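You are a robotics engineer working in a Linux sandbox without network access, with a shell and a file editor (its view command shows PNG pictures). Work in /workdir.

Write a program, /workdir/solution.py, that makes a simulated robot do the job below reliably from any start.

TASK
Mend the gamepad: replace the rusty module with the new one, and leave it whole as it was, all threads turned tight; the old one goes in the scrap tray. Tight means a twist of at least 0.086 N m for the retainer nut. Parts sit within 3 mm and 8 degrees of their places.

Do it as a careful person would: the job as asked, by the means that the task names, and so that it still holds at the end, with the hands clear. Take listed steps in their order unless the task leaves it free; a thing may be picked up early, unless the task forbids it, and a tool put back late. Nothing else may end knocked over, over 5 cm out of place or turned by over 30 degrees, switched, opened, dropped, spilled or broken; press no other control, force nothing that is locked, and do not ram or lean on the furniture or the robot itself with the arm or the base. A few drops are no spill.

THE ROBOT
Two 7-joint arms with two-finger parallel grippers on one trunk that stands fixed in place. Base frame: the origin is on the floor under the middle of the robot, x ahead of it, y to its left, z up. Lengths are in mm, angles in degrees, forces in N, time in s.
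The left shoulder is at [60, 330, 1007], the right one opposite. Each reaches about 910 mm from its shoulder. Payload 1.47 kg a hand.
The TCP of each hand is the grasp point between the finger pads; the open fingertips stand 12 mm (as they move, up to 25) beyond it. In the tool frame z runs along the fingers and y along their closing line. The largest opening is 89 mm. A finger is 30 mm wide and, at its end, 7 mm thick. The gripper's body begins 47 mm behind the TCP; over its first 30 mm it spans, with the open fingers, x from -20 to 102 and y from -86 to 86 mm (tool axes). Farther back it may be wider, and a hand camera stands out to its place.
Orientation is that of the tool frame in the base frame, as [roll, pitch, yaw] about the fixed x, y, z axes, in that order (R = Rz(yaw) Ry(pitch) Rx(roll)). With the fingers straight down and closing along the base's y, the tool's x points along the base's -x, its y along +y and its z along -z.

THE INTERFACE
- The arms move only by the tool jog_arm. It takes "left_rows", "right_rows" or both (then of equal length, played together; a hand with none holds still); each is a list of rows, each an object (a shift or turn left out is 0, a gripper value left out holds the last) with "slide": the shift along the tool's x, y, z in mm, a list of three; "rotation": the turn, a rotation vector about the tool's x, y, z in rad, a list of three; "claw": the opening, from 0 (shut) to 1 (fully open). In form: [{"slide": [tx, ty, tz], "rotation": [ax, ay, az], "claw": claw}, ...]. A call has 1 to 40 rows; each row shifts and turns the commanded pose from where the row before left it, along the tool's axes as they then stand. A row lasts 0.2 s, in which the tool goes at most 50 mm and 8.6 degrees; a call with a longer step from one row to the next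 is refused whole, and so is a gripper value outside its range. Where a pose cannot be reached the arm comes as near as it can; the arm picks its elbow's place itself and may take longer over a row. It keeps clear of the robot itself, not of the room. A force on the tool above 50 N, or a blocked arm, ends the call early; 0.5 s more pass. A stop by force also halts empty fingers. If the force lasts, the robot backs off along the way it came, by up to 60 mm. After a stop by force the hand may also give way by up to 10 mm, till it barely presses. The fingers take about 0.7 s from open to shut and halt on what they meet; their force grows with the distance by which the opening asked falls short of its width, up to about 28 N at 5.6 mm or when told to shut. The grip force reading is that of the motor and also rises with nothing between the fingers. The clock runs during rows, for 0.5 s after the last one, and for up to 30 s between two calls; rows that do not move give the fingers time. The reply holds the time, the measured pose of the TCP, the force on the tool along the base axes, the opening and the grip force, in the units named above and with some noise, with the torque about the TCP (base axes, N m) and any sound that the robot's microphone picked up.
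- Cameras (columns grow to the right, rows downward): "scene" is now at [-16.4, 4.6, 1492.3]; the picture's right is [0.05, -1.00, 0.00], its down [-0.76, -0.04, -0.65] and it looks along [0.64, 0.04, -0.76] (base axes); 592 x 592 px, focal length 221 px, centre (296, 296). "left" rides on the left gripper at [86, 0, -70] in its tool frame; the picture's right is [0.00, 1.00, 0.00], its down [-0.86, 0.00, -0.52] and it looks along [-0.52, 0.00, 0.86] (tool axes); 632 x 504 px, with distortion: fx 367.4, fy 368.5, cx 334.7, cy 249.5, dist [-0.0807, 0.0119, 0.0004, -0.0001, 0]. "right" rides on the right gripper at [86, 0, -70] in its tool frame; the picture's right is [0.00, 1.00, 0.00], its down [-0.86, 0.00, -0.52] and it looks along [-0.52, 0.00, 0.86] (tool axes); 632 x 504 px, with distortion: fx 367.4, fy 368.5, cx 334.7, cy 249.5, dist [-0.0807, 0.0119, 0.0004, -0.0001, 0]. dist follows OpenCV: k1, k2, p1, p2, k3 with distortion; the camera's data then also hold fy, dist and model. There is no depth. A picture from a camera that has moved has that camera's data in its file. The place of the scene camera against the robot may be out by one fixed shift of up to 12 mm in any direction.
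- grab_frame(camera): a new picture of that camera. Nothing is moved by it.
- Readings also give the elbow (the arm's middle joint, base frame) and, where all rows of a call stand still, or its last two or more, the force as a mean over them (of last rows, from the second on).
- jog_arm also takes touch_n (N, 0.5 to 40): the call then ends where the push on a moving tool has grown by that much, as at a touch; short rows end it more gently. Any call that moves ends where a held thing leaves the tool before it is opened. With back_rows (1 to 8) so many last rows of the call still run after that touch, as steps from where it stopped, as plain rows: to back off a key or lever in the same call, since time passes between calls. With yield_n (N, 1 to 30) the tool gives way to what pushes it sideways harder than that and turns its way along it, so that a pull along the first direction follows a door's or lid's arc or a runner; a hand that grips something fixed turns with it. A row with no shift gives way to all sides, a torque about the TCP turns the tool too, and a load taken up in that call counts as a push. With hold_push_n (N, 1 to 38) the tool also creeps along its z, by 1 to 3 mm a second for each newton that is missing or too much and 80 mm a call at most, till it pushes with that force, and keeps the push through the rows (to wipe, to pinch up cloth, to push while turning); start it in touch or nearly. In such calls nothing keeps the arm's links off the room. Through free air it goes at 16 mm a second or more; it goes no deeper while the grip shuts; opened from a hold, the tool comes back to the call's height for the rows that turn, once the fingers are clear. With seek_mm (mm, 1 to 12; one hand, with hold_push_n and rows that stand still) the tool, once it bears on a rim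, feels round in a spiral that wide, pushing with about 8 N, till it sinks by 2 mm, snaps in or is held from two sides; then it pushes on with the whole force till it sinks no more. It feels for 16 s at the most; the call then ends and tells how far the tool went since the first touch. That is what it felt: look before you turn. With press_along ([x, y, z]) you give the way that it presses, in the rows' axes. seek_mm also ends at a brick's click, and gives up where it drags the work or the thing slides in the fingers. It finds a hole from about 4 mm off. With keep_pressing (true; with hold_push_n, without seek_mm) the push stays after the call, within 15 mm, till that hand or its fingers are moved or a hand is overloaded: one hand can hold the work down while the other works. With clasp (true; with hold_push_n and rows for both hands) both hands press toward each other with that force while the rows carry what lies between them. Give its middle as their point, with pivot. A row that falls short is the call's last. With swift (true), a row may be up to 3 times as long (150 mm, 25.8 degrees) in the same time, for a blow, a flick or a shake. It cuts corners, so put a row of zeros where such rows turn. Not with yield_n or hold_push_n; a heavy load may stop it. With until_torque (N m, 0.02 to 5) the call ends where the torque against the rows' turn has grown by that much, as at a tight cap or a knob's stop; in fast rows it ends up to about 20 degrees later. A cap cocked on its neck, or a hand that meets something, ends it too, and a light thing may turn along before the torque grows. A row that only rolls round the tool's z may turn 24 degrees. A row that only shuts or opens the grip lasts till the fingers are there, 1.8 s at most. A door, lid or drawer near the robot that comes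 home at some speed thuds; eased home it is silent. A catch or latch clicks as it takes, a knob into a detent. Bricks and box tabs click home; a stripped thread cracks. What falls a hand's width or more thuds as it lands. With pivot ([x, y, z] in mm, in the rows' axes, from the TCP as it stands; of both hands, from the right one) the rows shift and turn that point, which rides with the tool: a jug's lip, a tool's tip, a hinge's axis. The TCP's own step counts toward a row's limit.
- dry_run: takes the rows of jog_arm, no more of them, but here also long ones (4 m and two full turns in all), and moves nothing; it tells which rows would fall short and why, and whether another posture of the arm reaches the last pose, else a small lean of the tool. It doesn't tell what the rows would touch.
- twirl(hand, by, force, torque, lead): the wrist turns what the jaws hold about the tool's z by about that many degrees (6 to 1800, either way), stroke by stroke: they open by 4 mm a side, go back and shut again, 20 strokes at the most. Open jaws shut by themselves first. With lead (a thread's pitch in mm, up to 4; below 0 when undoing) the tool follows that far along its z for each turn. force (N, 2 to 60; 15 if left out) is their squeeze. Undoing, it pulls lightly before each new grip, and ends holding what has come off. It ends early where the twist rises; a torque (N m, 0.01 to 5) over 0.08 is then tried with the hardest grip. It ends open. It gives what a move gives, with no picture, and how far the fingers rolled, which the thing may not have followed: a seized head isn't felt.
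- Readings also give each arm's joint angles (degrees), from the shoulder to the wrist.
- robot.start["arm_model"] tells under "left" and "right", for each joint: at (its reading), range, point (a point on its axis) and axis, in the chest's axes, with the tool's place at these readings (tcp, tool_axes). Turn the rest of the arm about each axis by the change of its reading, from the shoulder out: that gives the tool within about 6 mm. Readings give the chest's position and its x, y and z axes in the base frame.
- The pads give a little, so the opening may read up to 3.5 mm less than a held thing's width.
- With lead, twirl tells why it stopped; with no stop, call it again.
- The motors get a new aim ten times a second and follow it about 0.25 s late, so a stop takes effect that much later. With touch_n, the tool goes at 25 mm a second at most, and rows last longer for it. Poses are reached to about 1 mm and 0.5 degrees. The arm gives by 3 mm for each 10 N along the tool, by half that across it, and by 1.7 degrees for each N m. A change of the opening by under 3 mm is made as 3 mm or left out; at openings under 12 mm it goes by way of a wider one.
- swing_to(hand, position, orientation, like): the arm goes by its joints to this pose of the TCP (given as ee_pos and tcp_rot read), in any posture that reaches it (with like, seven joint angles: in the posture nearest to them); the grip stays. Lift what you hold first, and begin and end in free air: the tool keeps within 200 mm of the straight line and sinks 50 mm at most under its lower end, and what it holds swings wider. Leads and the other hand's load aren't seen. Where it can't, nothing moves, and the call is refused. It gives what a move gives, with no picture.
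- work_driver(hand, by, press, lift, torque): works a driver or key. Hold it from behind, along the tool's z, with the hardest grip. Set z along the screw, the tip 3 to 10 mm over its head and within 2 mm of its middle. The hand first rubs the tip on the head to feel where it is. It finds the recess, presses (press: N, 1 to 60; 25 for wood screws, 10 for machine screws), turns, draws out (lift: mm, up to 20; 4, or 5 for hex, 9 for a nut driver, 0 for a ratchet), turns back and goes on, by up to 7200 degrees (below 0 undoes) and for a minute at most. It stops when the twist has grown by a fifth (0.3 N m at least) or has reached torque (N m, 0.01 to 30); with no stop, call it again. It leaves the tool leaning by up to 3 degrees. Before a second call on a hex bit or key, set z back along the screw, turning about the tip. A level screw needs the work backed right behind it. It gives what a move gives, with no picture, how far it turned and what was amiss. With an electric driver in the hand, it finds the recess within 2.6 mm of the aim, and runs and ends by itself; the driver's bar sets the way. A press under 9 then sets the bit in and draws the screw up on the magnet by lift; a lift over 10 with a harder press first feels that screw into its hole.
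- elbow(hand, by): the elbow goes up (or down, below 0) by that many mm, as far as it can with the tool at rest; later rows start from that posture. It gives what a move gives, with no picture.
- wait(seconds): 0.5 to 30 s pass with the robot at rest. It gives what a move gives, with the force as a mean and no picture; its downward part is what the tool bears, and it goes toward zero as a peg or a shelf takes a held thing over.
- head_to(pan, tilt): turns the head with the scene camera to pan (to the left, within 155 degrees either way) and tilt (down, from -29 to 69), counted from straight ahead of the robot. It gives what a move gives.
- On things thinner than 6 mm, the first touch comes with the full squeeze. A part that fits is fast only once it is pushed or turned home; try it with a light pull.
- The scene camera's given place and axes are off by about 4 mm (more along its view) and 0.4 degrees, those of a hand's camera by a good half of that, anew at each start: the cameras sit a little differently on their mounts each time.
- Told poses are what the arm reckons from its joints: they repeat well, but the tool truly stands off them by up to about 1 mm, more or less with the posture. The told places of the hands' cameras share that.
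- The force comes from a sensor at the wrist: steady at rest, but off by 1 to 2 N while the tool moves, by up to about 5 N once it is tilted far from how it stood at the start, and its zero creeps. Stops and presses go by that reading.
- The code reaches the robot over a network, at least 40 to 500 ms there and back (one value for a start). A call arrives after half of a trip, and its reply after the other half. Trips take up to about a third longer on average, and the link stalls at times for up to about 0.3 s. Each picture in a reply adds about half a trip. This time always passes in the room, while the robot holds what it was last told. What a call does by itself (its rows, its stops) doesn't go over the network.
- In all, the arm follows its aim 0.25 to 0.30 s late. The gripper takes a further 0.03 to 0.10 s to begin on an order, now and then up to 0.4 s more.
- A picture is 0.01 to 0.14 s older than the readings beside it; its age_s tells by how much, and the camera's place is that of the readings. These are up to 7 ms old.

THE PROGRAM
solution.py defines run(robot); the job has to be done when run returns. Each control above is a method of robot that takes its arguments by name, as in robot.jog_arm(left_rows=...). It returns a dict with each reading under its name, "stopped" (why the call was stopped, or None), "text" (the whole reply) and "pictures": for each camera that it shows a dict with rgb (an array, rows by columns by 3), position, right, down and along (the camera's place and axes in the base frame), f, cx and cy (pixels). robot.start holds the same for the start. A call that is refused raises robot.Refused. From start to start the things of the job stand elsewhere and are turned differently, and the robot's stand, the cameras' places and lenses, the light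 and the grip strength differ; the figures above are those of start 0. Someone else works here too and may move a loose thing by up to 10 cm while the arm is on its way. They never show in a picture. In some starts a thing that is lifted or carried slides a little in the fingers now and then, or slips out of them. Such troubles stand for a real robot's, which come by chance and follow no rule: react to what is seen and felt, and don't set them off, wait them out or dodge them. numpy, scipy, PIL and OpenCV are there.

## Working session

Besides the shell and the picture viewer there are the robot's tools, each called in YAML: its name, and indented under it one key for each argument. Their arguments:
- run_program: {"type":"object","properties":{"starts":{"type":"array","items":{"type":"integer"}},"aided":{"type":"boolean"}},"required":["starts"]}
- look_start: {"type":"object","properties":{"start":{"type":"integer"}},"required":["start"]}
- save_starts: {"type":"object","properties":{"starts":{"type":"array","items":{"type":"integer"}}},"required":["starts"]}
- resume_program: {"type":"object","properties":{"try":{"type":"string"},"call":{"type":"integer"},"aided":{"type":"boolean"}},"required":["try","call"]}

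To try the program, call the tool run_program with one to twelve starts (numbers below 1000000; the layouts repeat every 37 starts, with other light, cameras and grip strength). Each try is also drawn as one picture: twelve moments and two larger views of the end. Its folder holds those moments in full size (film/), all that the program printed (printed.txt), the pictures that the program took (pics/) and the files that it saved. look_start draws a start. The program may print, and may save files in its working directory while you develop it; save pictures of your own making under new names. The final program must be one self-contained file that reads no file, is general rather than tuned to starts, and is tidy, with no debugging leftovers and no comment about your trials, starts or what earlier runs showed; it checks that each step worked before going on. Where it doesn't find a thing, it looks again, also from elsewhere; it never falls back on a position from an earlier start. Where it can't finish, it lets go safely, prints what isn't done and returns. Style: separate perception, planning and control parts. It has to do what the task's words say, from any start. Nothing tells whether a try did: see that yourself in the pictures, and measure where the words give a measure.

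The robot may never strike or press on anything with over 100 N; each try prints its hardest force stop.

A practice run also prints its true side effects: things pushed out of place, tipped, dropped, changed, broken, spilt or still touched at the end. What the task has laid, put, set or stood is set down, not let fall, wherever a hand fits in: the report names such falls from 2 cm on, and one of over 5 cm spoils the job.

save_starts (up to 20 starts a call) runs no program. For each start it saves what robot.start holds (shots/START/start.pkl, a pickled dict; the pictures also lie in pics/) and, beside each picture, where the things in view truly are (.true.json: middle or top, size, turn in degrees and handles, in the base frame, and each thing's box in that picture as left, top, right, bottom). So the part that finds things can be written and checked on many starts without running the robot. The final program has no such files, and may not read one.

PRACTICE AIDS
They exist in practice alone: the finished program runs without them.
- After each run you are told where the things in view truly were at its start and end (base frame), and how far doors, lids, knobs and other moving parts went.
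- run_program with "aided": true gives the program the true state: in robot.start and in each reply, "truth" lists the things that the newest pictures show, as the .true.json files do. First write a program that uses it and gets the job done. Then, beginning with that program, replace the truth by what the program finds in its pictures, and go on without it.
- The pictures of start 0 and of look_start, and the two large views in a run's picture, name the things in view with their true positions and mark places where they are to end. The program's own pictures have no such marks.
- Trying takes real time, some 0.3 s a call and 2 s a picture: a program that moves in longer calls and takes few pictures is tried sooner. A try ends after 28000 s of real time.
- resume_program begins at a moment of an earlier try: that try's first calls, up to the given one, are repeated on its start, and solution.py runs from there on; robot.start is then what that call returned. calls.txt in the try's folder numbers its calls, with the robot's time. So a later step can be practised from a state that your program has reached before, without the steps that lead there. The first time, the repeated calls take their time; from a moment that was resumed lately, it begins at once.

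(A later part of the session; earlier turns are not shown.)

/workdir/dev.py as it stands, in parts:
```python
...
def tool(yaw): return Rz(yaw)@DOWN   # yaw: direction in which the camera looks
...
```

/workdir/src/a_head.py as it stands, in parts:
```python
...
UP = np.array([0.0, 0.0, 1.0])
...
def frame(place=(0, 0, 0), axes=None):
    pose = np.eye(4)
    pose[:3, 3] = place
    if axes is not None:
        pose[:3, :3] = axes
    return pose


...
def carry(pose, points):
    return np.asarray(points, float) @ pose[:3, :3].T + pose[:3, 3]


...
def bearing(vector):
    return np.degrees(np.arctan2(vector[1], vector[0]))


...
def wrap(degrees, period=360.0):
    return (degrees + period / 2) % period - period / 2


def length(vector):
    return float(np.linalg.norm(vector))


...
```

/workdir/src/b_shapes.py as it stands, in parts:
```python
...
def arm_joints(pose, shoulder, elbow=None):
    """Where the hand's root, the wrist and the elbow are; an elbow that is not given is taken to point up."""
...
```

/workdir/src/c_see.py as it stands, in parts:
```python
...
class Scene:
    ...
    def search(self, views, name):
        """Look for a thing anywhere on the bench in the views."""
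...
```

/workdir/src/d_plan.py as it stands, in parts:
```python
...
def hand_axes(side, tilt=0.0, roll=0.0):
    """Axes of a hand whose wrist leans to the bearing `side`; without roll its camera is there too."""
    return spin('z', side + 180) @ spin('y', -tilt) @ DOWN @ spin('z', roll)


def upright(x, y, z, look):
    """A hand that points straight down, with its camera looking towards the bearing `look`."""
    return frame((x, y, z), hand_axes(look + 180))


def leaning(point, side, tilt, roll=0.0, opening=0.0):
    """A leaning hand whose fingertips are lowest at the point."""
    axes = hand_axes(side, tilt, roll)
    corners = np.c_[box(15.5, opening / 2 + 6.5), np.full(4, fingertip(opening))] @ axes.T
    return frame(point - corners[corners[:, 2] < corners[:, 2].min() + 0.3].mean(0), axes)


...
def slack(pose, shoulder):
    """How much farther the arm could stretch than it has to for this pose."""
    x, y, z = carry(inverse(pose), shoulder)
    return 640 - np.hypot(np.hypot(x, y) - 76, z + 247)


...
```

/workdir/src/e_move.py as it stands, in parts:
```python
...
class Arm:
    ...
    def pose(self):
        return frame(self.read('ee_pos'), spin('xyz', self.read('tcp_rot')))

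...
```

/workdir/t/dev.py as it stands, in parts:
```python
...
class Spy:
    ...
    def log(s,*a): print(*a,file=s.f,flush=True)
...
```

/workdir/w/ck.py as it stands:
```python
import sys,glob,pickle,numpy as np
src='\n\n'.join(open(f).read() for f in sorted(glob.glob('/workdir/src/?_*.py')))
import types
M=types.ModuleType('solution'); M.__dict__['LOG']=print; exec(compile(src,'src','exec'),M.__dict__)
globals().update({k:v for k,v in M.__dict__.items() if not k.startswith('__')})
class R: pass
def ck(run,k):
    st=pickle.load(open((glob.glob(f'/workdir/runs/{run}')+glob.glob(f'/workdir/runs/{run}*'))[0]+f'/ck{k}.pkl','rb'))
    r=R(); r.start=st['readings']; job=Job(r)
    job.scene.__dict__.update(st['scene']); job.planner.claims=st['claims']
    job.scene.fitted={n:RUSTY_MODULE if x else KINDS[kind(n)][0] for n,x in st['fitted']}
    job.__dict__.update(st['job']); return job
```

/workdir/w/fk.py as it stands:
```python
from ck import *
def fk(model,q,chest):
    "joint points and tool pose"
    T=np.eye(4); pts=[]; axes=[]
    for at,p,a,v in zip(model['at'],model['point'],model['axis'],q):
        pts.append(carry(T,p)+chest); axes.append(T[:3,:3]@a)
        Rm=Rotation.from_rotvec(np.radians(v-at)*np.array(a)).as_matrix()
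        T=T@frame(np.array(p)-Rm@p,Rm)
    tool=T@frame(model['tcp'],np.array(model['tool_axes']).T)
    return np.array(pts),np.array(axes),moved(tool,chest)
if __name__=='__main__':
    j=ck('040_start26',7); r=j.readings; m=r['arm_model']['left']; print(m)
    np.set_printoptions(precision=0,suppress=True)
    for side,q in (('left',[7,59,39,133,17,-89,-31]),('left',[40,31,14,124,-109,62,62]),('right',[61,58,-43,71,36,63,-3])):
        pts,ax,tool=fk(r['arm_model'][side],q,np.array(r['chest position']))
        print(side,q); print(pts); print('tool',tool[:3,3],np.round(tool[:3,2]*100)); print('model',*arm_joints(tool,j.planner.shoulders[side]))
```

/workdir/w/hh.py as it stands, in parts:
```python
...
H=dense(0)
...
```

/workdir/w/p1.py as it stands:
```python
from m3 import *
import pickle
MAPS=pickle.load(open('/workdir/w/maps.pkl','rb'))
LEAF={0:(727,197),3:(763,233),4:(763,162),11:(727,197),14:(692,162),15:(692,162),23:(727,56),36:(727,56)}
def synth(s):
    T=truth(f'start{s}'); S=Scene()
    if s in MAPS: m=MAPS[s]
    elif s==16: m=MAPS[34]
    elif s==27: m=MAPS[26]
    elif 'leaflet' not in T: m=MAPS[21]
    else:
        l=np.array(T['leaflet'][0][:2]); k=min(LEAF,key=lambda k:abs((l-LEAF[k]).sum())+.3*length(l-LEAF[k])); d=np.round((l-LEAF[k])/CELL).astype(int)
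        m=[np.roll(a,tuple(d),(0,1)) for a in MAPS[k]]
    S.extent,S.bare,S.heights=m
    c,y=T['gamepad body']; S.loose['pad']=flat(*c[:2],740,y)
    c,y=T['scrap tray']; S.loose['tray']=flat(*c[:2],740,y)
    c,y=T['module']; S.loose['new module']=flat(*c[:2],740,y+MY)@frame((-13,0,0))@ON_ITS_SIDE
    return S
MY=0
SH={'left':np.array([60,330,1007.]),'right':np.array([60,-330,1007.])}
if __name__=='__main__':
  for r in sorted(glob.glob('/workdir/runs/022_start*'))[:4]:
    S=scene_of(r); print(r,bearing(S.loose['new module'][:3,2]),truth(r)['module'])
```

```bash
cd /workdir/w && cat > q1.py <<'EOF'
from fk import *
import re,glob
np.set_printoptions(precision=0,suppress=True)
for d in sorted(glob.glob('/workdir/runs/040_*')+glob.glob('/workdir/runs/03[5-9]_*')):
    try: j=ck(d.split('/')[-1],3)
    except Exception as e: continue
    r=j.readings; step=0; seen=set()
    for l in open(d+'/log.txt'):
        if l.startswith('====='): step=int(l.split()[1])
        m=re.search(r'bring_holder>travel>go L .* q (\[.*\])',l)
        if m and step not in seen:
            seen.add(step); q=eval(m.group(1)); pts,ax,tool=fk(r['arm_model']['left'],q,np.array(r['chest position'])); sh=j.planner.shoulders['left']
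            aside=wrap(bearing(-tool[:3,2])-bearing(sh-carry(tool,-247*UP))); mo=arm_joints(tool,sh)
            print(d[-11:],step,q,'aside',round(aside),'tilt',round(np.degrees(np.arccos(-tool[2,2]))),'tool',tool[:3,3],'wrist',pts[4],'dW',pts[4]-mo[1],'dE',pts[3]-mo[2])
EOF
python3 q1.py
```

```text
/035_start2 4 [38, 50, 14, 83, -112, 30, 29] aside 33 tilt 59 tool [ 594. -215.  827.] wrist [440. -84. 987.] dW [  8. -12.  18.] dE [22. 19. -5.]
/035_start2 7 [-9, 93, 76, 73, -174, 6, 87] aside -23 tilt 75 tool [ 633. -184.  838.] wrist [571.  60. 896.] dW [ 93.  78. -64.] dE [ 100.  159. -182.]
/035_start2 11 [-3, 66, 59, 92, -118, 40, -6] aside 16 tilt 46 tool [ 613. -142.  799.] wrist [488.  11. 966.] dW [21. -2. 19.] dE [ 85. 122. -71.]
/035_start3 4 [43, 25, 11, 123, -80, 64, 53] aside 88 tilt 58 tool [489.  45. 823.] wrist [ 312.   -5. 1004.] dW [11. -7.  9.] dE [18. 12. -2.]
/035_start3 7 [35, 15, 8, 150, -141, 64, 168] aside 40 tilt 75 tool [487.  88. 830.] wrist [272. 132. 966.] dW [-0. -9.  2.] dE [ 5.  5. -1.]
/035_start3 11 [91, 19, -48, 141, -77, 28, 49] aside 75 tilt 45 tool [444.  95. 793.] wrist [ 300.   93. 1007.] dW [12. -7.  8.] dE [-45. -47.  -9.]
/035_start5 4 [3, 48, 52, 111, -127, 56, 32] aside 40 tilt 58 tool [ 557. -108.  822.] wrist [388.  -3. 986.] dW [ 0. -1.  1.] dE [ 92.  93. -43.]
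/035_start5 7 [-37, 100, 78, 108, -175, 23, 77] aside -20 tilt 75 tool [588. -73. 835.] wrist [490. 162. 880.] dW [ 62.  80. -87.] dE [  90.  246. -278.]
/035_start5 11 [-128, -35, 161, 106, -132, 4, 60] aside 22 tilt 45 tool [558. -39. 791.] wrist [ 452.   41. 1012.] dW [ 20. -47.  36.] dE [-25. -45. -10.]
/035_start7 4 [41, 54, 5, 76, -100, 29, 26] aside 38 tilt 58 tool [ 649. -183.  819.] wrist [476. -74. 977.] dW [11. -9. 20.] dE [ 8.  7. -4.]
/035_start7 7 [41, 53, -8, 82, 152, 34, -154] aside -19 tilt 75 tool [ 685. -145.  827.] wrist [518.   3. 957.] dW [7. 4. 4.] dE [ -9. -12.  -2.]
/035_start7 11 [54, 52, -26, 93, -33, -6, -32] aside 19 tilt 45 tool [ 661. -104.  796.] wrist [494.  30. 942.] dW [-3. -1. -3.] dE [-38. -53. -12.]
/039_start1 4 [36, 28, 3, 118, -121, 34, 54] aside 41 tilt 57 tool [574.  -5. 816.] wrist [ 403.   55. 1001.] dW [  6. -16.  12.] dE [ 3.  1. -1.]
/039_start1 7 [144, -87, -112, 130, -7, -50, -78] aside -22 tilt 74 tool [599.  28. 825.] wrist [371. 138. 878.] dW [-53. -22. -84.] dE [  97.  212. -237.]
/039_start1 11 [25, 26, 2, 119, -134, 14, 53] aside 21 tilt 46 tool [568.  59. 795.] wrist [ 449.  134. 1011.] dW [ 14. -28.  20.] dE [ 0. -5. -2.]
039_start26 4 [51, 41, -6, 98, -79, 50, 38] aside 73 tilt 58 tool [609. -28. 816.] wrist [416. -42. 987.] dW [10. -5. 11.] dE [-8. -9. -2.]
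039_start26 7 [-100, -69, 129, 123, 18, -53, 46] aside 20 tilt 76 tool [622.  16. 834.] wrist [395. 139. 844.] dW [ -21.   39. -121.] dE [ -74. -168. -151.]
039_start26 11 [58, 32, -24, 116, -81, 21, 35] aside 55 tilt 45 tool [569.  24. 791.] wrist [418.  61. 996.] dW [15. -7. 13.] dE [-28. -40.  -7.]
/039_start4 4 [32, 51, 16, 82, -109, 33, 28] aside 36 tilt 58 tool [ 646. -163.  826.] wrist [475. -53. 985.] dW [ 9. -9. 17.] dE [24. 24. -6.]
/039_start4 7 [35, 49, -2, 88, 149, 36, -157] aside -22 tilt 75 tool [ 675. -126.  831.] wrist [515.  28. 962.] dW [10.  6.  6.] dE [ 0.  0. -1.]
/039_start4 11 [38, 47, -1, 89, -80, 21, 12] aside 38 tilt 45 tool [645. -91. 789.] wrist [493.   0. 976.] dW [18. -3. 18.] dE [ 2.  1. -3.]
/039_start6 4 [20, 36, 26, 110, -111, 49, 41] aside 51 tilt 58 tool [595. -34. 823.] wrist [411.  15. 996.] dW [ 7. -9. 10.] dE [38. 42. -9.]
/039_start6 7 [49, 35, -25, 120, 156, 54, -155] aside -23 tilt 75 tool [623.   5. 831.] wrist [444. 138. 960.] dW [-4. -4. -2.] dE [-28. -54.  -8.]
/039_start6 11 [16, 33, 24, 114, -95, 42, 35] aside 56 tilt 45 tool [579.  24. 793.] wrist [425.  57. 998.] dW [15. -7. 13.] dE [33. 41. -8.]
040_start10 4 [18, 37, 33, 115, -128, 51, 47] aside 42 tilt 63 tool [550. -89. 820.] wrist [370.   2. 982.] dW [ 1. -4.  4.] dE [ 54.  52. -13.]
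040_start10 7 [153, -101, -100, 123, 2, -49, -100] aside -19 tilt 76 tool [581. -64. 837.] wrist [369.  65. 909.] dW [-49. -24. -58.] dE [ 113.  194. -287.]
040_start10 11 [142, -76, -114, 114, -120, 16, -50] aside -36 tilt 50 tool [554. -19. 790.] wrist [486. 202. 905.] dW [ 70. 110. -73.] dE [  99.  246. -179.]
040_start11 4 [34, 30, 11, 117, -126, 43, 56] aside 41 tilt 64 tool [566. -48. 828.] wrist [381.  23. 993.] dW [  2. -12.   8.] dE [14. 14. -2.]
040_start11 7 [150, -86, -112, 127, -8, -50, -76] aside -21 tilt 76 tool [592. -14. 835.] wrist [370. 110. 878.] dW [-52. -19. -88.] dE [ 112.  197. -229.]
040_start11 11 [168, -48, -131, 134, 18, -40, -139] aside -12 tilt 50 tool [552.  19. 787.] wrist [347. 119. 909.] dW [-62.  37. -84.] dE [ 95. 116. -65.]
040_start12 4 [-3, 50, 53, 114, -135, 61, 36] aside 40 tilt 62 tool [588. -61. 814.] wrist [402.  30. 968.] dW [-2.  5. -5.] dE [ 90. 109. -49.]
040_start12 7 [42, 34, -15, 117, 156, 49, -160] aside -21 tilt 75 tool [619. -21. 831.] wrist [448. 118. 966.] dW [ 0. -0.  0.] dE [-17. -30.  -3.]
040_start12 11 [137, -82, -110, 114, -123, 23, -49] aside -32 tilt 50 tool [584.  10. 789.] wrist [491. 222. 904.] dW [ 57. 117. -73.] dE [  80.  265. -202.]
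040_start13 4 [17, 44, 28, 100, -136, 38, 43] aside 27 tilt 63 tool [ 625. -104.  826.] wrist [455.  11. 983.] dW [ 1. -3.  3.] dE [ 40.  51. -11.]
040_start13 7 [27, 43, 2, 99, 138, 43, -156] aside -32 tilt 75 tool [654. -83. 834.] wrist [508.  86. 963.] dW [13.  6.  8.] dE [ 5.  8. -1.]
040_start13 11 [-9, 58, 53, 110, 32, -22, -167] aside -25 tilt 50 tool [628. -42. 788.] wrist [445.  67. 934.] dW [-15.  18. -28.] dE [ 81. 132. -63.]
040_start16 4 [45, 61, 25, 69, -93, 77, 33] aside 81 tilt 63 tool [ 578. -178.  824.] wrist [ 366. -182.  971.] dW [ 8. -5. 12.] dE [ 42.  25. -12.]
040_start16 7 [-74, -91, 108, 107, 17, -10, 77] aside 48 tilt 75 tool [ 586. -137.  832.] wrist [355. -30. 878.] dW [-15.  24. -70.] dE [-182. -111. -202.]
040_start16 11 [-78, -64, 122, 107, 6, 11, -17] aside 62 tilt 50 tool [ 534. -126.  792.] wrist [325. -67. 932.] dW [-32.  -1. -38.] dE [-150.  -96.  -88.]
040_start17 4 [50, 22, -2, 130, -117, 46, 62] aside 53 tilt 63 tool [507.   1. 822.] wrist [319.  41. 993.] dW [  4. -15.   9.] dE [-4. -5. -1.]
040_start17 7 [156, -69, -126, 141, -12, -70, -53] aside -12 tilt 75 tool [527.  32. 836.] wrist [296. 144. 854.] dW [ -56.  -20. -116.] dE [ 150.  149. -183.]
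040_start17 11 [144, -52, -117, 149, 12, -40, -154] aside -28 tilt 51 tool [498.  68. 796.] wrist [306. 184. 926.] dW [-54.  31. -73.] dE [ 112.  174. -106.]
040_start18 4 [2, 39, 45, 120, -133, 56, 45] aside 40 tilt 63 tool [568. -41. 823.] wrist [382.  44. 981.] dW [-0.  1. -1.] dE [ 70.  82. -25.]
040_start18 7 [69, 39, -42, 124, 158, 59, -147] aside -24 tilt 75 tool [593. -19. 834.] wrist [413. 119. 958.] dW [-13.  -9.  -8.] dE [-59. -95. -24.]
040_start21 4 [31, 37, 20, 108, -91, 70, 49] aside 80 tilt 63 tool [577.  25. 825.] wrist [382. -24. 988.] dW [10. -7. 10.] dE [35. 30. -6.]
040_start21 7 [-104, -58, 142, 133, 31, -60, 30] aside 29 tilt 76 tool [578.  63. 835.] wrist [332. 143. 831.] dW [ -31.   18. -134.] dE [ -42. -161. -127.]
040_start21 11 [10, 25, 29, 129, -106, 47, 49] aside 58 tilt 51 tool [535.  78. 795.] wrist [373.  94. 996.] dW [10. -9. 10.] dE [32. 41. -6.]
040_start26 4 [38, 26, 15, 125, -105, 57, 56] aside 65 tilt 63 tool [509. -10. 823.] wrist [313.   8. 991.] dW [  6. -11.   9.] dE [22. 16. -3.]
040_start26 6 [36, 26, 17, 125, -105, 58, 56] aside 66 tilt 63 tool [511.  -8. 826.] wrist [314.   9. 993.] dW [  6. -10.   9.] dE [25. 19. -3.]
040_start26 7 [7, 59, 39, 133, 17, -89, -31] aside 24 tilt 76 tool [527.  34. 832.] wrist [273.  78. 830.] dW [ -50.  -44. -135.] dE [ 147.   28. -141.]
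/040_start6 4 [11, 41, 36, 110, -129, 50, 44] aside 39 tilt 63 tool [599. -65. 823.] wrist [415.  21. 982.] dW [ 1. -3.  3.] dE [ 55.  65. -18.]
/040_start6 7 [53, 38, -26, 115, 158, 51, -154] aside -20 tilt 75 tool [626. -32. 831.] wrist [448. 103. 960.] dW [-6. -5. -3.] dE [-34. -57.  -9.]
/040_start6 11 [15, 34, 17, 112, -130, 23, 46] aside 23 tilt 50 tool [598.  11. 789.] wrist [463. 101. 990.] dW [  7. -15.  12.] dE [17. 28. -4.]
/040_start8 4 [34, 56, 17, 77, -117, 34, 32] aside 34 tilt 62 tool [ 640. -197.  812.] wrist [469. -76. 964.] dW [  6. -10.  15.] dE [24. 24. -6.]
/040_start8 7 [38, 54, -2, 79, 146, 32, -154] aside -21 tilt 75 tool [ 674. -170.  829.] wrist [518. -11. 960.] dW [12.  6.  8.] dE [ 1.  1. -1.]
/040_start8 11 [13, 59, 38, 90, 43, -15, -165] aside -17 tilt 50 tool [ 656. -120.  785.] wrist [471. -15. 931.] dW [-0.  1. -2.] dE [ 58.  75. -27.]
/040_start9 4 [4, 50, 51, 109, -135, 57, 34] aside 37 tilt 63 tool [ 572. -121.  829.] wrist [395.  -6. 977.] dW [-1.  4. -5.] dE [ 91.  95. -44.]
/040_start9 7 [39, 37, -7, 110, 153, 46, -161] aside -23 tilt 75 tool [609. -85. 834.] wrist [454.  74. 966.] dW [5. 3. 2.] dE [ -8. -12.  -1.]
/040_start9 11 [-1, 49, 44, 122, 19, -32, -139] aside -13 tilt 50 tool [575. -50. 794.] wrist [380.  69. 915.] dW [-35.  46. -69.] dE [ 88. 104. -49.]
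```

```bash
cd /workdir && cat t/x1.py t/x2.py; grep -l swing runs/*/calls.txt | head; grep -h swing runs/*/calls.txt | cut -c1-260 | head -12; grep -rn -i swing runs/*/log.txt runs/*/printed.txt | cut -c1-300 | head
```

```text
def tr(self,*names):
    return [(t['name'],t.get('centre'),t['yaw'],{k:v for k,v in t.items() if k not in('name','centre','yaw','size','box','foot_top_z','tilt')}) for t in self.readings.get('truth',[]) if any(n in t['name'] for n in names)]
def x_screw(self):
    w=self.worker
    start=self.scene.pose('pad') @ SEATS['nut'] @ upright(0,0,29,0)
    w.play(rolling(-280))
    w.play([row(inverse(w.pose) @ frame(start[:3,3],w.pose[:3,:3]))])
    self.look(); LOG(self.readings.keys()); LOG(tr(self,'nut','body','bar'))
    w.grip(0); w.press(4); LOG(w.read('gripper_force'))
    tot=0
    for k in range(16):
        w.play(rolling(5,0.013,2.5)+[{},{}]); tot+=5
        LOG('   ',tot,w.read('moment'),w.read('tcp_rot')[2],tr(self,'nut','body','bar'))
    w.play([{}]*5)
    w.grip(24); w.relax()
    self.readings.update(self.robot.twirl(hand='right',by=90,force=60,torque=0.2,lead=0.8)); LOG(self.readings['text']); LOG(tr(self,'nut','body','bar'))
    w.shift(40*UP); self.locate('pad')
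Job.screw_on=x_screw
def strip(self):
    w=self.worker
    grip=self.reach_for('nut', lambda: self.nut_grip(STROKE/2, 28))
    start=self.scene.pose('nut')@grip.pose
    w.lower(start)
    for k in range(3):
        w.play([row(inverse(w.pose)@start),{'claw':0},row(frame(4*UP)),row(frame(4*UP))])
        for i in range(9): w.play(rolling(7,0,10))
        w.play([row(frame(-8*UP)),{'claw':24/89},*rolling(-43)])
Job.steps=lambda self:[None]*15+[('strip',partial(strip,self))]
runs/019_start0/calls.txt
runs/036_start2/calls.txt
2 6.6 s swing_to
28 38.9 s swing_to
106 239.2 s swing_to
runs/036_start2/log.txt:10:106 take_off>pull_off>bring_holder>swing L t 239.2 [659.8, 229.8, 1130.0] F [-4.1, 1.2, 6.2] Mz 0.07 w 0.0  q [-86, 26, 97, 132, 168, 51, 163] el 1273
```

```bash
cd /workdir && cut -c1-330 runs/036_start2/log.txt | head -40; cat runs/036_start2/printed.txt | head; ls runs/036_start2 runs/036_start2/film | head -50; ls runs/019_start0; cat runs/019_start0/printed.txt | cut -c1-300 | head -20
```

```text
===== 7 take off the shell call 99
      TRUE new place thumb cap [724.0, -160.0, 748.0] -171.0 tilt 0
100 bring_holder>send_holder_home>travel>go R t 221.6 [518.9, -460.4, 978.1] F [-0.5, 1.1, -0.1] Mz 0.0 w 32.0  q [-84, 4, 70, 114, -4, 65, -33] el 1298
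101 bring_holder>send_holder_home>travel>go L t 226.5 [403.3, 416.6, 1106.4] F [-0.3, 0.2, 0.0] Mz 0.0 w 0.0  q [-2, -22, -8, 115, -6, 90, -95] el 1299
MISHAP the left hand did not get to its goal: out of reach
102 persist>look PIC
103 persist>recover>grip R t 229.2 [519.7, -460.4, 978.9] F [-0.3, 0.7, -0.6] Mz 0.0 w 42.1  
104 persist>recover>shift R t 231.6 [519.7, -460.7, 1028.3] F [-0.3, 1.0, -0.3] Mz -0.01 w 42.1  
105 pull_off>bring_holder>travel>go R t 233.1 [519.7, -459.5, 979.9] F [-0.2, 0.9, -0.2] Mz 0.01 w 42.1  q [-82, 3, 68, 114, -3, 66, -34] el 1299
106 take_off>pull_off>bring_holder>swing L t 239.2 [659.8, 229.8, 1130.0] F [-4.1, 1.2, 6.2] Mz 0.07 w 0.0  q [-86, 26, 97, 132, 168, 51, 163] el 1273
107 pull_off>bring_holder>travel>go L t 244.6 [630.1, -184.3, 830.9] F [-3.4, 0.9, 4.1] Mz 0.41 w 0.0  q [0, 70, 55, 78, 147, 13, 155] el 1081
108 pull_off>reach_for>travel>go R t 247.5 [634.6, -227.1, 836.4] F [0.0, 0.9, 0.0] Mz 0.0 w 72.2  q [-51, 45, 61, 112, -23, 34, -54] el 1196
109 pull_off>reach_for>locate>look PIC
    see pad [ 618.2 -219.1  739.7] -110.6 share 0.81 [0.3 0.2 0. ]
      TRUE new place module [615.0, -250.0, 774.0] -111.0 tilt 0
110 take_off>pull_off>bear_down>go L t 249.5 [630.6, -183.6, 820.5] F [-3.4, 0.7, 4.2] Mz 0.42 w 0.0  
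111 take_off>pull_off>bear_down>lower L t 252.3 [631.9, -184.0, 813.2] F [-2.8, 0.2, 4.9] Mz 0.43 w 0.0 STOP stopped in row 9 (left hand): the force on the tool changed by as much 
112 press><genexpr>>strain>shift L t 253.6 [632.0, -184.2, 813.0] F [-4.0, 1.5, 8.0] Mz 0.41 w 0.0  
113 press><genexpr>>strain>shift L t 255.0 [632.1, -184.3, 812.7] F [-4.2, 1.6, 12.1] Mz 0.4 w 0.0  
114 press><genexpr>>strain>shift L t 256.4 [632.1, -184.5, 812.4] F [-5.9, 3.2, 15.8] Mz 0.4 w 0.0  
115 press><genexpr>>strain>shift L t 257.7 [632.0, -184.4, 812.3] F [-6.2, 2.8, 19.7] Mz 0.39 w 0.0  
116 take_off>pull_off>bear_down>press L t 259.9 [631.7, -184.0, 812.0] F [-10.9, 7.8, 39.9] Mz 0.34 w 0.0  
117 pull_off>reach_for>travel>go R t 262.8 [634.7, -227.2, 835.1] F [0.0, 0.8, 0.1] Mz -0.01 w 72.2  q [-50, 45, 60, 112, -22, 34, -54] el 1195
118 pull_off>reach_for>locate>look PIC
    see pad [ 618.2 -219.   739.7] -110.7 share 0.81 [0.1 0.1 0. ]
119 take_off>pull_off>take>lower R t 266.5 [634.5, -227.4, 786.2] F [0.0, 1.0, -0.1] Mz 0.0 w 72.2  
120 take_off>pull_off>take>grip R t 268.6 [634.0, -226.9, 786.2] F [-1.1, 3.3, 1.3] Mz -0.07 w 58.5  
      TRUE load shell off(tool) [-0.2 -0.5  0.4] tilt 0 yaw -111.0 at [618.0, -219.0, 770.0]
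121 pull_off>pull>strain>shift R t 270.2 [634.0, -226.9, 786.2] F [3.7, 4.1, -9.6] Mz 0.0 w 58.5  
122 pull_off>pull>strain>shift R t 271.7 [635.5, -227.1, 792.2] F [-1.4, -1.3, -6.0] Mz -0.02 w 58.1  heard: pop 
123 pull_off>let_pad_go>let_up>shift L t 273.3 [632.4, -184.8, 812.2] F [-5.2, 3.2, 17.3] Mz 0.4 w 0.0  
124 pull_off>let_pad_go>let_up>shift L t 275.0 [632.1, -185.4, 820.3] F [-3.5, 0.8, 3.9] Mz 0.43 w 0.0  
125 persist>take_off>pull_off>shift L t 276.9 [575.0, -91.0, 820.9] F [-3.4, 0.8, 3.8] Mz 0.42 w 0.0  
126 persist>take_off>pull_off>lift_off R t 280.8 [632.8, -227.4, 837.4] F [-0.2, 1.1, -0.7] Mz -0.03 w 58.1  
127 park>set_down>travel>go R t 285.6 [762.7, -305.5, 797.4] F [0.3, 0.6, -0.2] Mz -0.02 w 58.1  q [2, 44, 2, 89, -36, 28, 64] el 1179
128 take_off>park>set_down>lower R t 288.5 [761.4, -306.9, 772.1] F [0.5, 0.8, 0.2] Mz -0.02 w 58.1 STOP stopped in row 6 (right hand): the force on the tool changed by as muc 
129 park>set_down>let_load_go>grip R t 289.8 [761.3, -306.9, 772.1] F [0.3, 0.6, 0.1] Mz -0.03 w 72.2  
130 take_off>park>set_down>go R t 291.3 [760.7, -307.1, 822.0] F [0.1, 0.7, 0.0] Mz -0.03 w 72.2  
===== 8 unscrew the nut call 130
131 unscrew>send_holder_home>travel>go R t 294.0 [519.5, -458.4, 979.6] F [0.0, 1.0, -0.1] Mz 0.01 w 72.2  q [-33, 1, 18, 114, 0, 65, -35] el 1299
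Mishap: the left hand did not get to its goal: out of reach.
Mishap: the left arm cannot change its posture.
done to step 9
runs/036_start2:
calls.txt
ck7.pkl
ck8.pkl
ck9.pkl
film
film.png
log.txt
pics
printed.txt
solution.py

runs/036_start2/film:
00_0s.png
01_17s.png
02_50s.png
03_71s.png
04_94s.png
05_128s.png
06_151s.png
07_194s.png
08_229s.png
09_272s.png
10_339s.png
11_391s.png
calls.txt
exp2.pkl
film
film.png
pics
printed.txt
solution.py
t: 6.6
left_ee_pos: [450.2, 25.8, 1087.0]
left_tcp_rot: [-179.9, 59.0, 90.0]
left_wrist_force: [-1.2, -0.2, 1.2]
left_moment: [0.12, -0.08, 0.15]
left_width: 88.8
left_gripper_force: 0.0
left_joint angles: [17.1, -12.2, 0.7, 127.1, 66.5, 63.0, 75.8]
left_elbow: [49.9, 332.2, 1303.7]
right_ee_pos: [450.1, -200.6, 949.8]
right_tcp_rot: [180.0, 0.0, -180.0]
right_wrist_force: [0.2, 0.3, 0.3]
right_moment: [-0.05, 0.02, 0.0]
right_width: 88.8
right_gripper_force: 0.0
right_joint angles: [63.8, -13.9, -42.9, 130.5, -10.8, 60.2, -152.9]
right_elbow: [78.1, -375.0, 1301.0]
chest position: [-0.1, -0.0, 1007.0]
chest axes: [[1.0, 0.0, 0.0], [0.0, 1.0, 0.0], [0.0, 0.0, 1.0]]
head pan, tilt: [3.1, 49.8]
```

```bash
cd /workdir/w && cat > q2.py <<'EOF'
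from fk import *
import re,glob,sys
np.set_printoptions(precision=0,suppress=True)
def line(js): return np.vstack([np.linspace(a,b,15) for a,b in zip(js,js[1:])])
def gap(a,b): return np.linalg.norm(line(a)[:,None]-line(b),axis=2).min()
for d in sorted(glob.glob(f'/workdir/runs/{sys.argv[1]}_*')):
    j=ck(d.split('/')[-1],3); r=j.readings; step=0; Q={}; out={}
    for l in open(d+'/log.txt'):
        if l.startswith('====='): step=int(l.split()[1])
        m=re.search(r' ([LR]) t .* q (\[.*\])',l)
        if m:
            side='left' if m.group(1)=='L' else 'right'; pts,ax,tool=fk(r['arm_model'][side],eval(m.group(2)),np.array(r['chest position'])); sh=j.planner.shoulders[side]
            Q[side]=([carry(tool,-247*UP),pts[4],pts[3]],list(arm_joints(tool,sh)))
            if len(Q)==2:
                g=gap(Q['left'][0],Q['right'][0]); key=(step,'p' if 'set_down' in l else '')
                if g<260 and g<out.get(key,(999,))[0]: out[key]=(round(g),round(gap(Q['left'][1],Q['right'][1])),round(length(Q['right'][0][2]-Q['right'][1][2])))
    print(d[-7:],' '.join(f'{k[0]}{k[1]}:{v[0]}/{v[1]}/e{v[2]}' for k,v in out.items()))
EOF
python3 q2.py 040
```

```text
start10 4:224/224/e25 5p:186/194/e17 6:254/247/e29
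start11 4:197/218/e29 5:231/257/e66 6:220/237/e22
start12 4:243/228/e30 6:252/232/e26
start13 4:255/234/e107
start16 4:203/206/e104 4p:199/201/e81 5:245/252/e53 5p:229/222/e63 6:227/225/e93 6p:209/209/e79 11:220/206/e70
start17 4:203/217/e2 5:249/268/e24 6:221/229/e10 6p:211/224/e2
start18 4:207/217/e41 5:248/262/e80 6:229/232/e32
start21 4:140/165/e33 4p:230/258/e44 5:170/210/e66 5p:187/237/e103 6:141/163/e26 6p:183/207/e21 11:169/196/e37
start26 4:161/204/e86 4p:179/242/e89 5:189/253/e136 5p:139/204/e92 6:153/200/e82 6p:230/292/e71
_start6 4:193/216/e61 4p:259/280/e55 5:224/258/e109 5p:253/311/e103 6:198/216/e47 11:196/239/e99
_start8 4:240/247/e19 6:248/256/e16
_start9 4:242/226/e45 5p:184/173/e2
```

```bash
cd /workdir/w && cat > q3.py <<'EOF'
from fk import *
np.set_printoptions(precision=0,suppress=True,linewidth=200)
j=ck('040_start26',7); r=j.readings; chest=np.array(r['chest position'])
def ik(pose,seed,side='left'):
    m=r['arm_model'][side]
    def f(x):
        t=fk(m,np.insert(x,2,0),chest)[2]; return np.r_[t[:3,3]-pose[:3,3],200*Rotation.from_matrix(t[:3,:3].T@pose[:3,:3]).as_rotvec()]
    s=least_squares(f,seed); return np.insert(s.x,2,0),s.cost
if __name__=='__main__':
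  sh=j.planner.shoulders['left']
  for tilt,roll,z in ((75,180,812),(63,-90,802),(50,-90,772)):
    for tip in ((520,30),(600,-50),(680,-180)):
        out=[]
        for want in (-40,-30,-20,-12,18,24,30,40,60):
            side=130
            for _ in range(30):
                p=frame((*tip,z),hand_axes(side,tilt,roll)); a=wrap(bearing(-p[:3,2])-bearing(sh-carry(p,-247*UP))); side+=0.5*(want-a)
            s=np.sign(want); q,c=ik(p,[35,40,110,-s*120,45,(s*160 if roll==180 else (40 if s>0 else -220))])
            out.append(f'{want}:{wrap(q[4]):.0f},{q[5]:.0f},{wrap(q[6]):.0f}'+('!' if c>1 else ''))
        print(tilt,tip,'  '.join(out))
  for side,p in (('left',frame((560,450,1110),hand_axes(193,0,-90))),('left',frame((580,470,1090),hand_axes(193,0,-90))),('right',upright(600,-460,980,200))):
    print(side,ik(p,[0,20,100,0,80,-60],side)[0],slack(p,j.planner.shoulders[side]))
EOF
python3 q3.py; cat p2.py
```

```text
75 (520, 30) -40:139,61,-168  -30:150,60,-171  -20:160,59,-174  -12:168,59,-177  18:-162,59,175  24:-156,60,173  30:-150,60,171  40:-140,61,168  60:-118,64,161
75 (600, -50) -40:134,52,-159  -30:146,50,-164  -20:157,48,-169  -12:166,47,-173  18:-160,48,170  24:-153,49,167  30:-146,50,164  40:-134,52,159  60:-112,60,149
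75 (680, -180) -40:121,41,-139  -30:134,35,-147  -20:148,31,-156  -12:160,28,-165  18:-151,30,158  24:-142,32,152  30:-134,35,147  40:-121,41,139  60:-99,54,126
63 (520, 30) -40:134,44,109  -30:146,42,105  -20:157,40,100  -12:166,39,96  18:-160,40,81  24:-153,41,78  30:-146,42,75  40:-134,44,71  60:-111,50,63
63 (600, -50) -40:125,37,122  -30:138,33,116  -20:151,30,108  -12:162,28,101  18:-154,30,73  24:-146,31,69  30:-138,33,64  40:-125,37,58  60:-102,48,49
63 (680, -180) -40:102,31,149  -30:113,23,144  -20:126,16,136  -12:140,10,126  18:-129,14,46  24:-121,19,40  30:-113,23,36  40:-102,31,31  60:-83,48,23
50 (520, 30) -40:124,29,120  -30:137,26,115  -20:150,23,108  -12:162,21,101  18:-153,23,74  24:-145,24,69  30:-137,26,65  40:-124,29,60  60:-100,38,53
50 (600, -50) -40:107,26,138  -30:120,20,134  -20:134,15,126  -12:149,11,116  18:-138,14,56  24:-128,17,51  30:-120,20,46  40:-108,26,42  60:-86,38,36
50 (680, -180) -40:74,27,175  -30:78,18,177  -20:81,10,-180  -12:81,4,-174  18:-82,9,-1  24:-80,13,1  30:-78,18,3  40:-74,27,5  60:-62,46,6
left [-13.   8.   0.  83.  -0.  88. -90.] 78.55480975387945
left [-15.  13.   0.  81.  -0.  86. -92.] 71.17597386434397
right [-14.  16.   0.  94.  -0.  70. -34.] 111.81920313357546
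from p1 import *
def sim(s):
    global S,Pl,log
    S=synth(s); Pl=Planner(S,SH); log=[]; home=S.loose['pad']; t=time.time()
    b=Pl.bare_spot(); v=[round(np.degrees(np.arccos(-p[2,2]))) for p in Pl.viewpoints(carry(home,(0,10,20)))]
    wp=Pl.work_pose('new module'); Pl.reserve(wp)
    gap=lambda T:CELL*ndimage.distance_transform_edt(S.extent)[cells(carry(T,BODY.points))].min(); log.append(f'edge {gap(wp):.0f} work {wp[:2,3].round()} {yaw_of(wp):.0f} d{apart(wp,home)[0]:.0f}')
    if Space(S,['pad'],margin=14).clears(carry(wp,BODY.points)): S.loose['pad']=wp
    else: log.append('FIRST')
    hand=upright(500,-100,900,180); n='new module'
    g=Pl.choose(n,tipping_grips(),hand)
    if not g:
        g=Pl.choose(n,low_grips(),hand)
        if not g: log.append('NOGRIP'); return S,log
        log.append(f'fetch w{g.width} t{np.degrees(np.arccos(-(S.pose(n)@g.pose)[2,2])):.0f}')
        S.loose[n]=Pl.parking(n,g,tipping_grips(),ON_ITS_SIDE); g=Pl.choose(n,tipping_grips(),hand)
    log.append(f'tip{np.degrees(np.arccos(-(S.pose(n)@g.pose)[2,2])):.0f}')
    S.loose[n]=Pl.parking(n,g,standing_grips(n)); Pl.claim(n,S.loose[n])
    S.loose['pad']=wp
    for n in('left cap','right cap','cross','shell','nut','bar'):
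        Pl.to_pull.discard(n); Pl.claim_work(wp)
        p=Pl.parking(n,grip_for(n),[grip_for(n)]); del S.fitted[n]; S.loose[n]=p; Pl.claims.pop(n,None)
        log.append(f'{length(p[:2,3]-SH["right"][:2]):.0f}')
    d=Pl.drop_point(GRIPS['module']); log.append(f'tray tilt {np.degrees(np.arccos(d[2,2])):.0f}')
    log.append(f'{Pl.workable(wp,Space(S,["pad"],margin=5))} {time.time()-t:.1f}s')
    return S,log
def pic():
    im=np.ascontiguousarray(draw(S)); m=np.zeros(CELLS,bool)
    for c in Pl.claims.values(): m[cells(c[c[:,2]<740+48])]=True
    m=cv2.resize(m.astype(np.uint8),None,fx=2,fy=2,interpolation=0)[::-1,::-1][20:,60:-40]>0
    im[m]=(255,0,255); im=np.ascontiguousarray(im[70:430,60:500]); cv2.putText(im,str(s),(5,20),0,.7,(255,255,255),2); return im
ims=[]
for s in map(int,sys.argv[1:]) if len(sys.argv)>1 else range(37):
    try: sim(s); print(s,*log,flush=True)
    except Trouble as e: print(s,*log,'TROUBLE',e,flush=True)
    ims.append(pic())
mont(ims[:12],'/workdir/v/a.png',4)
```

```bash
cd /workdir/w && cat hh.py | head -40; cat ../t/ed.py; cat ../mk.py; sed -n 1,40p p1.py
```

```text
from ck import *
from scipy.spatial import cKDTree
def dense(op):
    out=[]
    for i,(pose,half) in enumerate(hand_boxes(op)):
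        grid=np.stack(np.meshgrid(*[np.linspace(-h,h,int(2*h/3)+2) for h in half]),-1).reshape(-1,3)
        p=carry(pose,grid[(np.abs(grid)>half-.01).any(1)]); out.append(np.c_[p,np.full(len(p),i)])
    return np.vstack(out)
H=dense(0)
def gap(seat,hold):
    g=grip_for(seat); W=dense(g.opening); t=cKDTree(carry(hold,H[:,:3])); best=(1e9,)
    for dz in (0,10,20,35,50):
        d,i=t.query(carry(moved(SEATS[seat]@g.pose,dz*UP),W[:,:3])); k=d.argmin()
        best=min(best,(round(d[k],1),dz,int(W[k,3]),int(H[i[k],3])))
    return best
if __name__=='__main__':
  for s in (230,240,245,250,260,270,275,280,290): print('left module',s,gap('left module',leaning((-65,-24,12.2),s,45,-90)))
  for s in (260,270,280,290,295,305,315): print('right module',s,gap('right module',leaning((65,-24,12.2),s,45,-90)))
  for seat in('left cap','right cap','cross'):
    for s in (250,260,270,280,290): print(seat,s,gap(seat,leaning((0,-6,46),s,58,-90)))
  for s in (242,232,222,212,202,192): print('shell',s,gap('shell',frame((-30, 9, 54), hand_axes(s, 75, 180)) @ frame((15.5, 0, -17))))
def sub(f,a,b,n=1):
    f='/workdir/'+f
    s=open(f).read(); assert s.count(a)>=1,(f,a); open(f,'w').write(s.replace(a,b) if n==0 else s.replace(a,b,n))
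def between(f,a,b,new):
    f='/workdir/'+f
    s=open(f).read(); i=s.index(a); j=s.index(b,i+1) if b else len(s); open(f,'w').write(s[:i]+new+s[j:])
B,C,D,E,F='src/b_shapes.py','src/c_see.py','src/d_plan.py','src/e_move.py','src/f_job.py'
"""mk.py [run:step] [stop] [extra.py]: dev build"""
import sys,glob,pickle
parts=[open(f).read().rstrip('\n') for f in sorted(glob.glob('/workdir/src/?_*.py'))]
cfg=''
for a in sys.argv[1:]:
    if ':' in a:
        r,k=a.split(':'); d=glob.glob(f'/workdir/runs/{r}*' if '_' not in r else f'/workdir/runs/{r}')[0]; f=f'{d}/ck{k}.pkl'; cfg+=f'RESUME={f!r}\n'; print('resume',d.split('/')[-1],'call',pickle.load(open(f,'rb'))['n'])
    elif a.isdigit(): cfg+=f'STOP={a}\n'
    else: cfg+=open(a).read()+'\n'
parts.append(open('/workdir/t/dev.py').read().replace('#CONFIG',cfg))
open('/workdir/solution.py','w').write('\n\n\n'.join(parts)+'\n'); compile(open('/workdir/solution.py').read(),'solution.py','exec')
from m3 import *
import pickle
MAPS=pickle.load(open('/workdir/w/maps.pkl','rb'))
LEAF={0:(727,197),3:(763,233),4:(763,162),11:(727,197),14:(692,162),15:(692,162),23:(727,56),36:(727,56)}
def synth(s):
    T=truth(f'start{s}'); S=Scene()
    if s in MAPS: m=MAPS[s]
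    elif s==16: m=MAPS[34]
    elif s==27: m=MAPS[26]
    elif 'leaflet' not in T: m=MAPS[21]
    else:
        l=np.array(T['leaflet'][0][:2]); k=min(LEAF,key=lambda k:abs((l-LEAF[k]).sum())+.3*length(l-LEAF[k])); d=np.round((l-LEAF[k])/CELL).astype(int)
        m=[np.roll(a,tuple(d),(0,1)) for a in MAPS[k]]
    S.extent,S.bare,S.heights=m
    c,y=T['gamepad body']; S.loose['pad']=flat(*c[:2],740,y)
    c,y=T['scrap tray']; S.loose['tray']=flat(*c[:2],740,y)
    c,y=T['module']; S.loose['new module']=flat(*c[:2],740,y+MY)@frame((-13,0,0))@ON_ITS_SIDE
    return S
MY=0
SH={'left':np.array([60,330,1007.]),'right':np.array([60,-330,1007.])}
if __name__=='__main__':
  for r in sorted(glob.glob('/workdir/runs/022_start*'))[:4]:
    S=scene_of(r); print(r,bearing(S.loose['new module'][:3,2]),truth(r)['module'])
```

```bash
cd /workdir/w && cat > hh2.py <<'EOF'
from hh import *
for s in (235,250,260,270,280,290): print('left module',s,gap('left module',leaning((-65,-24,12.2),s,50,-90)))
for seat in('left cap','right cap','cross'):
    print(seat,[(s,gap(seat,leaning((0,-6,46),s,63,-90))[0]) for s in (235,245,252,259,267,274,282)])
for seat in ('shell','right module'): print(seat,[(s,gap(seat,frame((-30, 9, 54), hand_axes(s, 75, 180)) @ frame((15.5, 0, -17)))[0]) for s in (260,250,240,230,220,210,200,190,180)])
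EOF
python3 hh2.py
```

```text
left module 235 (np.float64(5.5), 10, 8, 7)
left module 250 (np.float64(1.1), 20, 3, 8)
left module 260 (np.float64(0.5), 0, 3, 8)
left module 270 (np.float64(0.4), 10, 8, 7)
left module 280 (np.float64(0.3), 10, 8, 7)
left module 290 (np.float64(0.3), 20, 3, 8)
left cap [(235, np.float64(0.3)), (245, np.float64(0.2)), (252, np.float64(0.4)), (259, np.float64(2.8)), (267, np.float64(8.7)), (274, np.float64(11.2)), (282, np.float64(12.1))]
right cap [(235, np.float64(11.2)), (245, np.float64(11.7)), (252, np.float64(12.2)), (259, np.float64(12.3)), (267, np.float64(8.2)), (274, np.float64(2.7)), (282, np.float64(0.6))]
cross [(235, np.float64(10.9)), (245, np.float64(19.7)), (252, np.float64(26.9)), (259, np.float64(28.2)), (267, np.float64(30.2)), (274, np.float64(32.3)), (282, np.float64(34.8))]
shell [(260, np.float64(0.4)), (250, np.float64(1.0)), (240, np.float64(4.9)), (230, np.float64(10.9)), (220, np.float64(14.0)), (210, np.float64(14.8)), (200, np.float64(12.8)), (190, np.float64(11.8)), (180, np.float64(12.0))]
right module [(260, np.float64(0.7)), (250, np.float64(8.3)), (240, np.float64(18.0)), (230, np.float64(20.9)), (220, np.float64(19.8)), (210, np.float64(19.2)), (200, np.float64(19.1)), (190, np.float64(19.5)), (180, np.float64(20.3))]
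```

```bash
cd /workdir/w && cat > hh2.py <<'EOF'
from hh import *
for x,y in ((-65,-24),(-68,-26),(-70,-28)):
  for tilt in (50,55):
    for roll in (-90,):
        hs=[leaning((x,y,12.2),s,tilt,roll) for s in (220,235,250,260,270)]
        print(x,y,tilt,roll,[float(gap('left module',h)[0]) for h in hs],'low',carry(hs[0],H[H[:,3]>=3][:,:3])[:,2].min().round(1))
EOF
python3 hh2.py; grep -h -A12 '===== 11' ../runs/040_start{6,16}/log.txt | cut -c1-170 | grep -v TRUE | head -10;  grep -h -A32 '===== 11' ../runs/040_start{6,16,21}/log.txt | grep -E 'take>|strain>shift R|lift_off' | cut -c1-170
```

```text
-65 -24 50 -90 [9.7, 5.5, 1.1, 0.5, 0.4] low 17.2
-65 -24 55 -90 [15.2, 10.9, 2.5, 0.9, 0.7] low 10.2
-68 -26 50 -90 [12.8, 8.5, 2.4, 0.8, 0.8] low 17.2
-68 -26 55 -90 [18.8, 14.2, 4.8, 0.4, 1.4] low 10.2
-70 -28 50 -90 [15.2, 10.8, 4.2, 1.3, 0.3] low 17.2
-70 -28 55 -90 [21.6, 16.5, 7.0, 2.3, 0.8] low 10.2
===== 11 scrap the rusty module call 168
169 pull_off>bring_holder>travel>go R t 348.8 [520.9, -460.5, 978.6] F [1.1, -0.8, -0.6] Mz 0.0 w 88.4  q [41, 3, -58, 113, 3, 65, -38] el 1298
170 pull_off>bring_holder>travel>go L t 352.8 [596.3, 10.3, 790.1] F [-0.1, -0.6, -0.6] Mz 0.06 w 0.0  q [15, 34, 17, 112, -130, 23, 46] el 1223
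171 pull_off>reach_for>travel>go R t 357.0 [641.1, -30.7, 834.6] F [0.5, -0.6, 0.4] Mz -0.01 w 29.2  q [57, 54, -48, 73, 40, 69, 102] el 1149
172 pull_off>reach_for>locate>look PIC
    see pad [630.  -59.7 739.1] -94.1 share 0.91 [0.  0.4 0. ]
173 scrap_module>pull_off>bear_down>go L t 358.1 [595.9, 10.7, 779.8] F [-0.2, -0.6, -0.2] Mz 0.06 w 0.0  
174 scrap_module>pull_off>bear_down>lower L t 360.0 [596.1, 10.5, 774.8] F [-0.1, -0.5, 0.2] Mz 0.06 w 0.0 STOP stopped in row 7 (left hand): the force on the tool change
175 press><genexpr>>strain>shift L t 361.0 [596.1, 10.5, 774.7] F [-2.9, 1.6, 6.8] Mz 0.06 w 0.0  
176 press><genexpr>>strain>shift L t 362.0 [596.0, 10.6, 774.7] F [-4.2, 1.9, 11.0] Mz 0.06 w 0.0  
182 scrap_module>pull_off>take>lower R t 371.2 [640.6, -31.5, 784.4] F [0.6, -0.7, -0.1] Mz 0.0 w 29.2  
183 scrap_module>pull_off>take>settle R t 372.1 [641.9, -30.4, 784.1] F [0.6, -0.7, 0.1] Mz 0.01 w 29.2  
184 scrap_module>pull_off>take>grip R t 373.1 [641.3, -29.9, 784.3] F [1.3, -0.1, 0.7] Mz 0.02 w 20.1  
185 pull_off>pull>strain>shift R t 374.4 [641.8, -30.6, 789.8] F [0.9, -0.8, 0.4] Mz 0.01 w 20.1  heard: pop 
186 persist>scrap_module>pull_off>lift_off R t 377.3 [641.7, -30.1, 834.4] F [0.8, -0.7, 0.2] Mz 0.01 w 20.1  
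175 scrap_module>pull_off>take>lower R t 378.1 [589.6, 64.3, 784.6] F [-0.2, -0.5, -0.2] Mz 0.01 w 28.8  
176 scrap_module>pull_off>take>grip R t 379.1 [590.0, 64.4, 785.1] F [0.3, -0.1, -0.3] Mz 0.01 w 20.0  
177 pull_off>pull>strain>shift R t 380.3 [590.2, 64.3, 790.8] F [0.5, -0.4, -0.2] Mz 0.0 w 20.0  heard: pop 
178 persist>scrap_module>pull_off>lift_off R t 384.0 [589.9, 64.6, 834.3] F [0.0, -0.5, -0.1] Mz 0.0 w 20.0  
```

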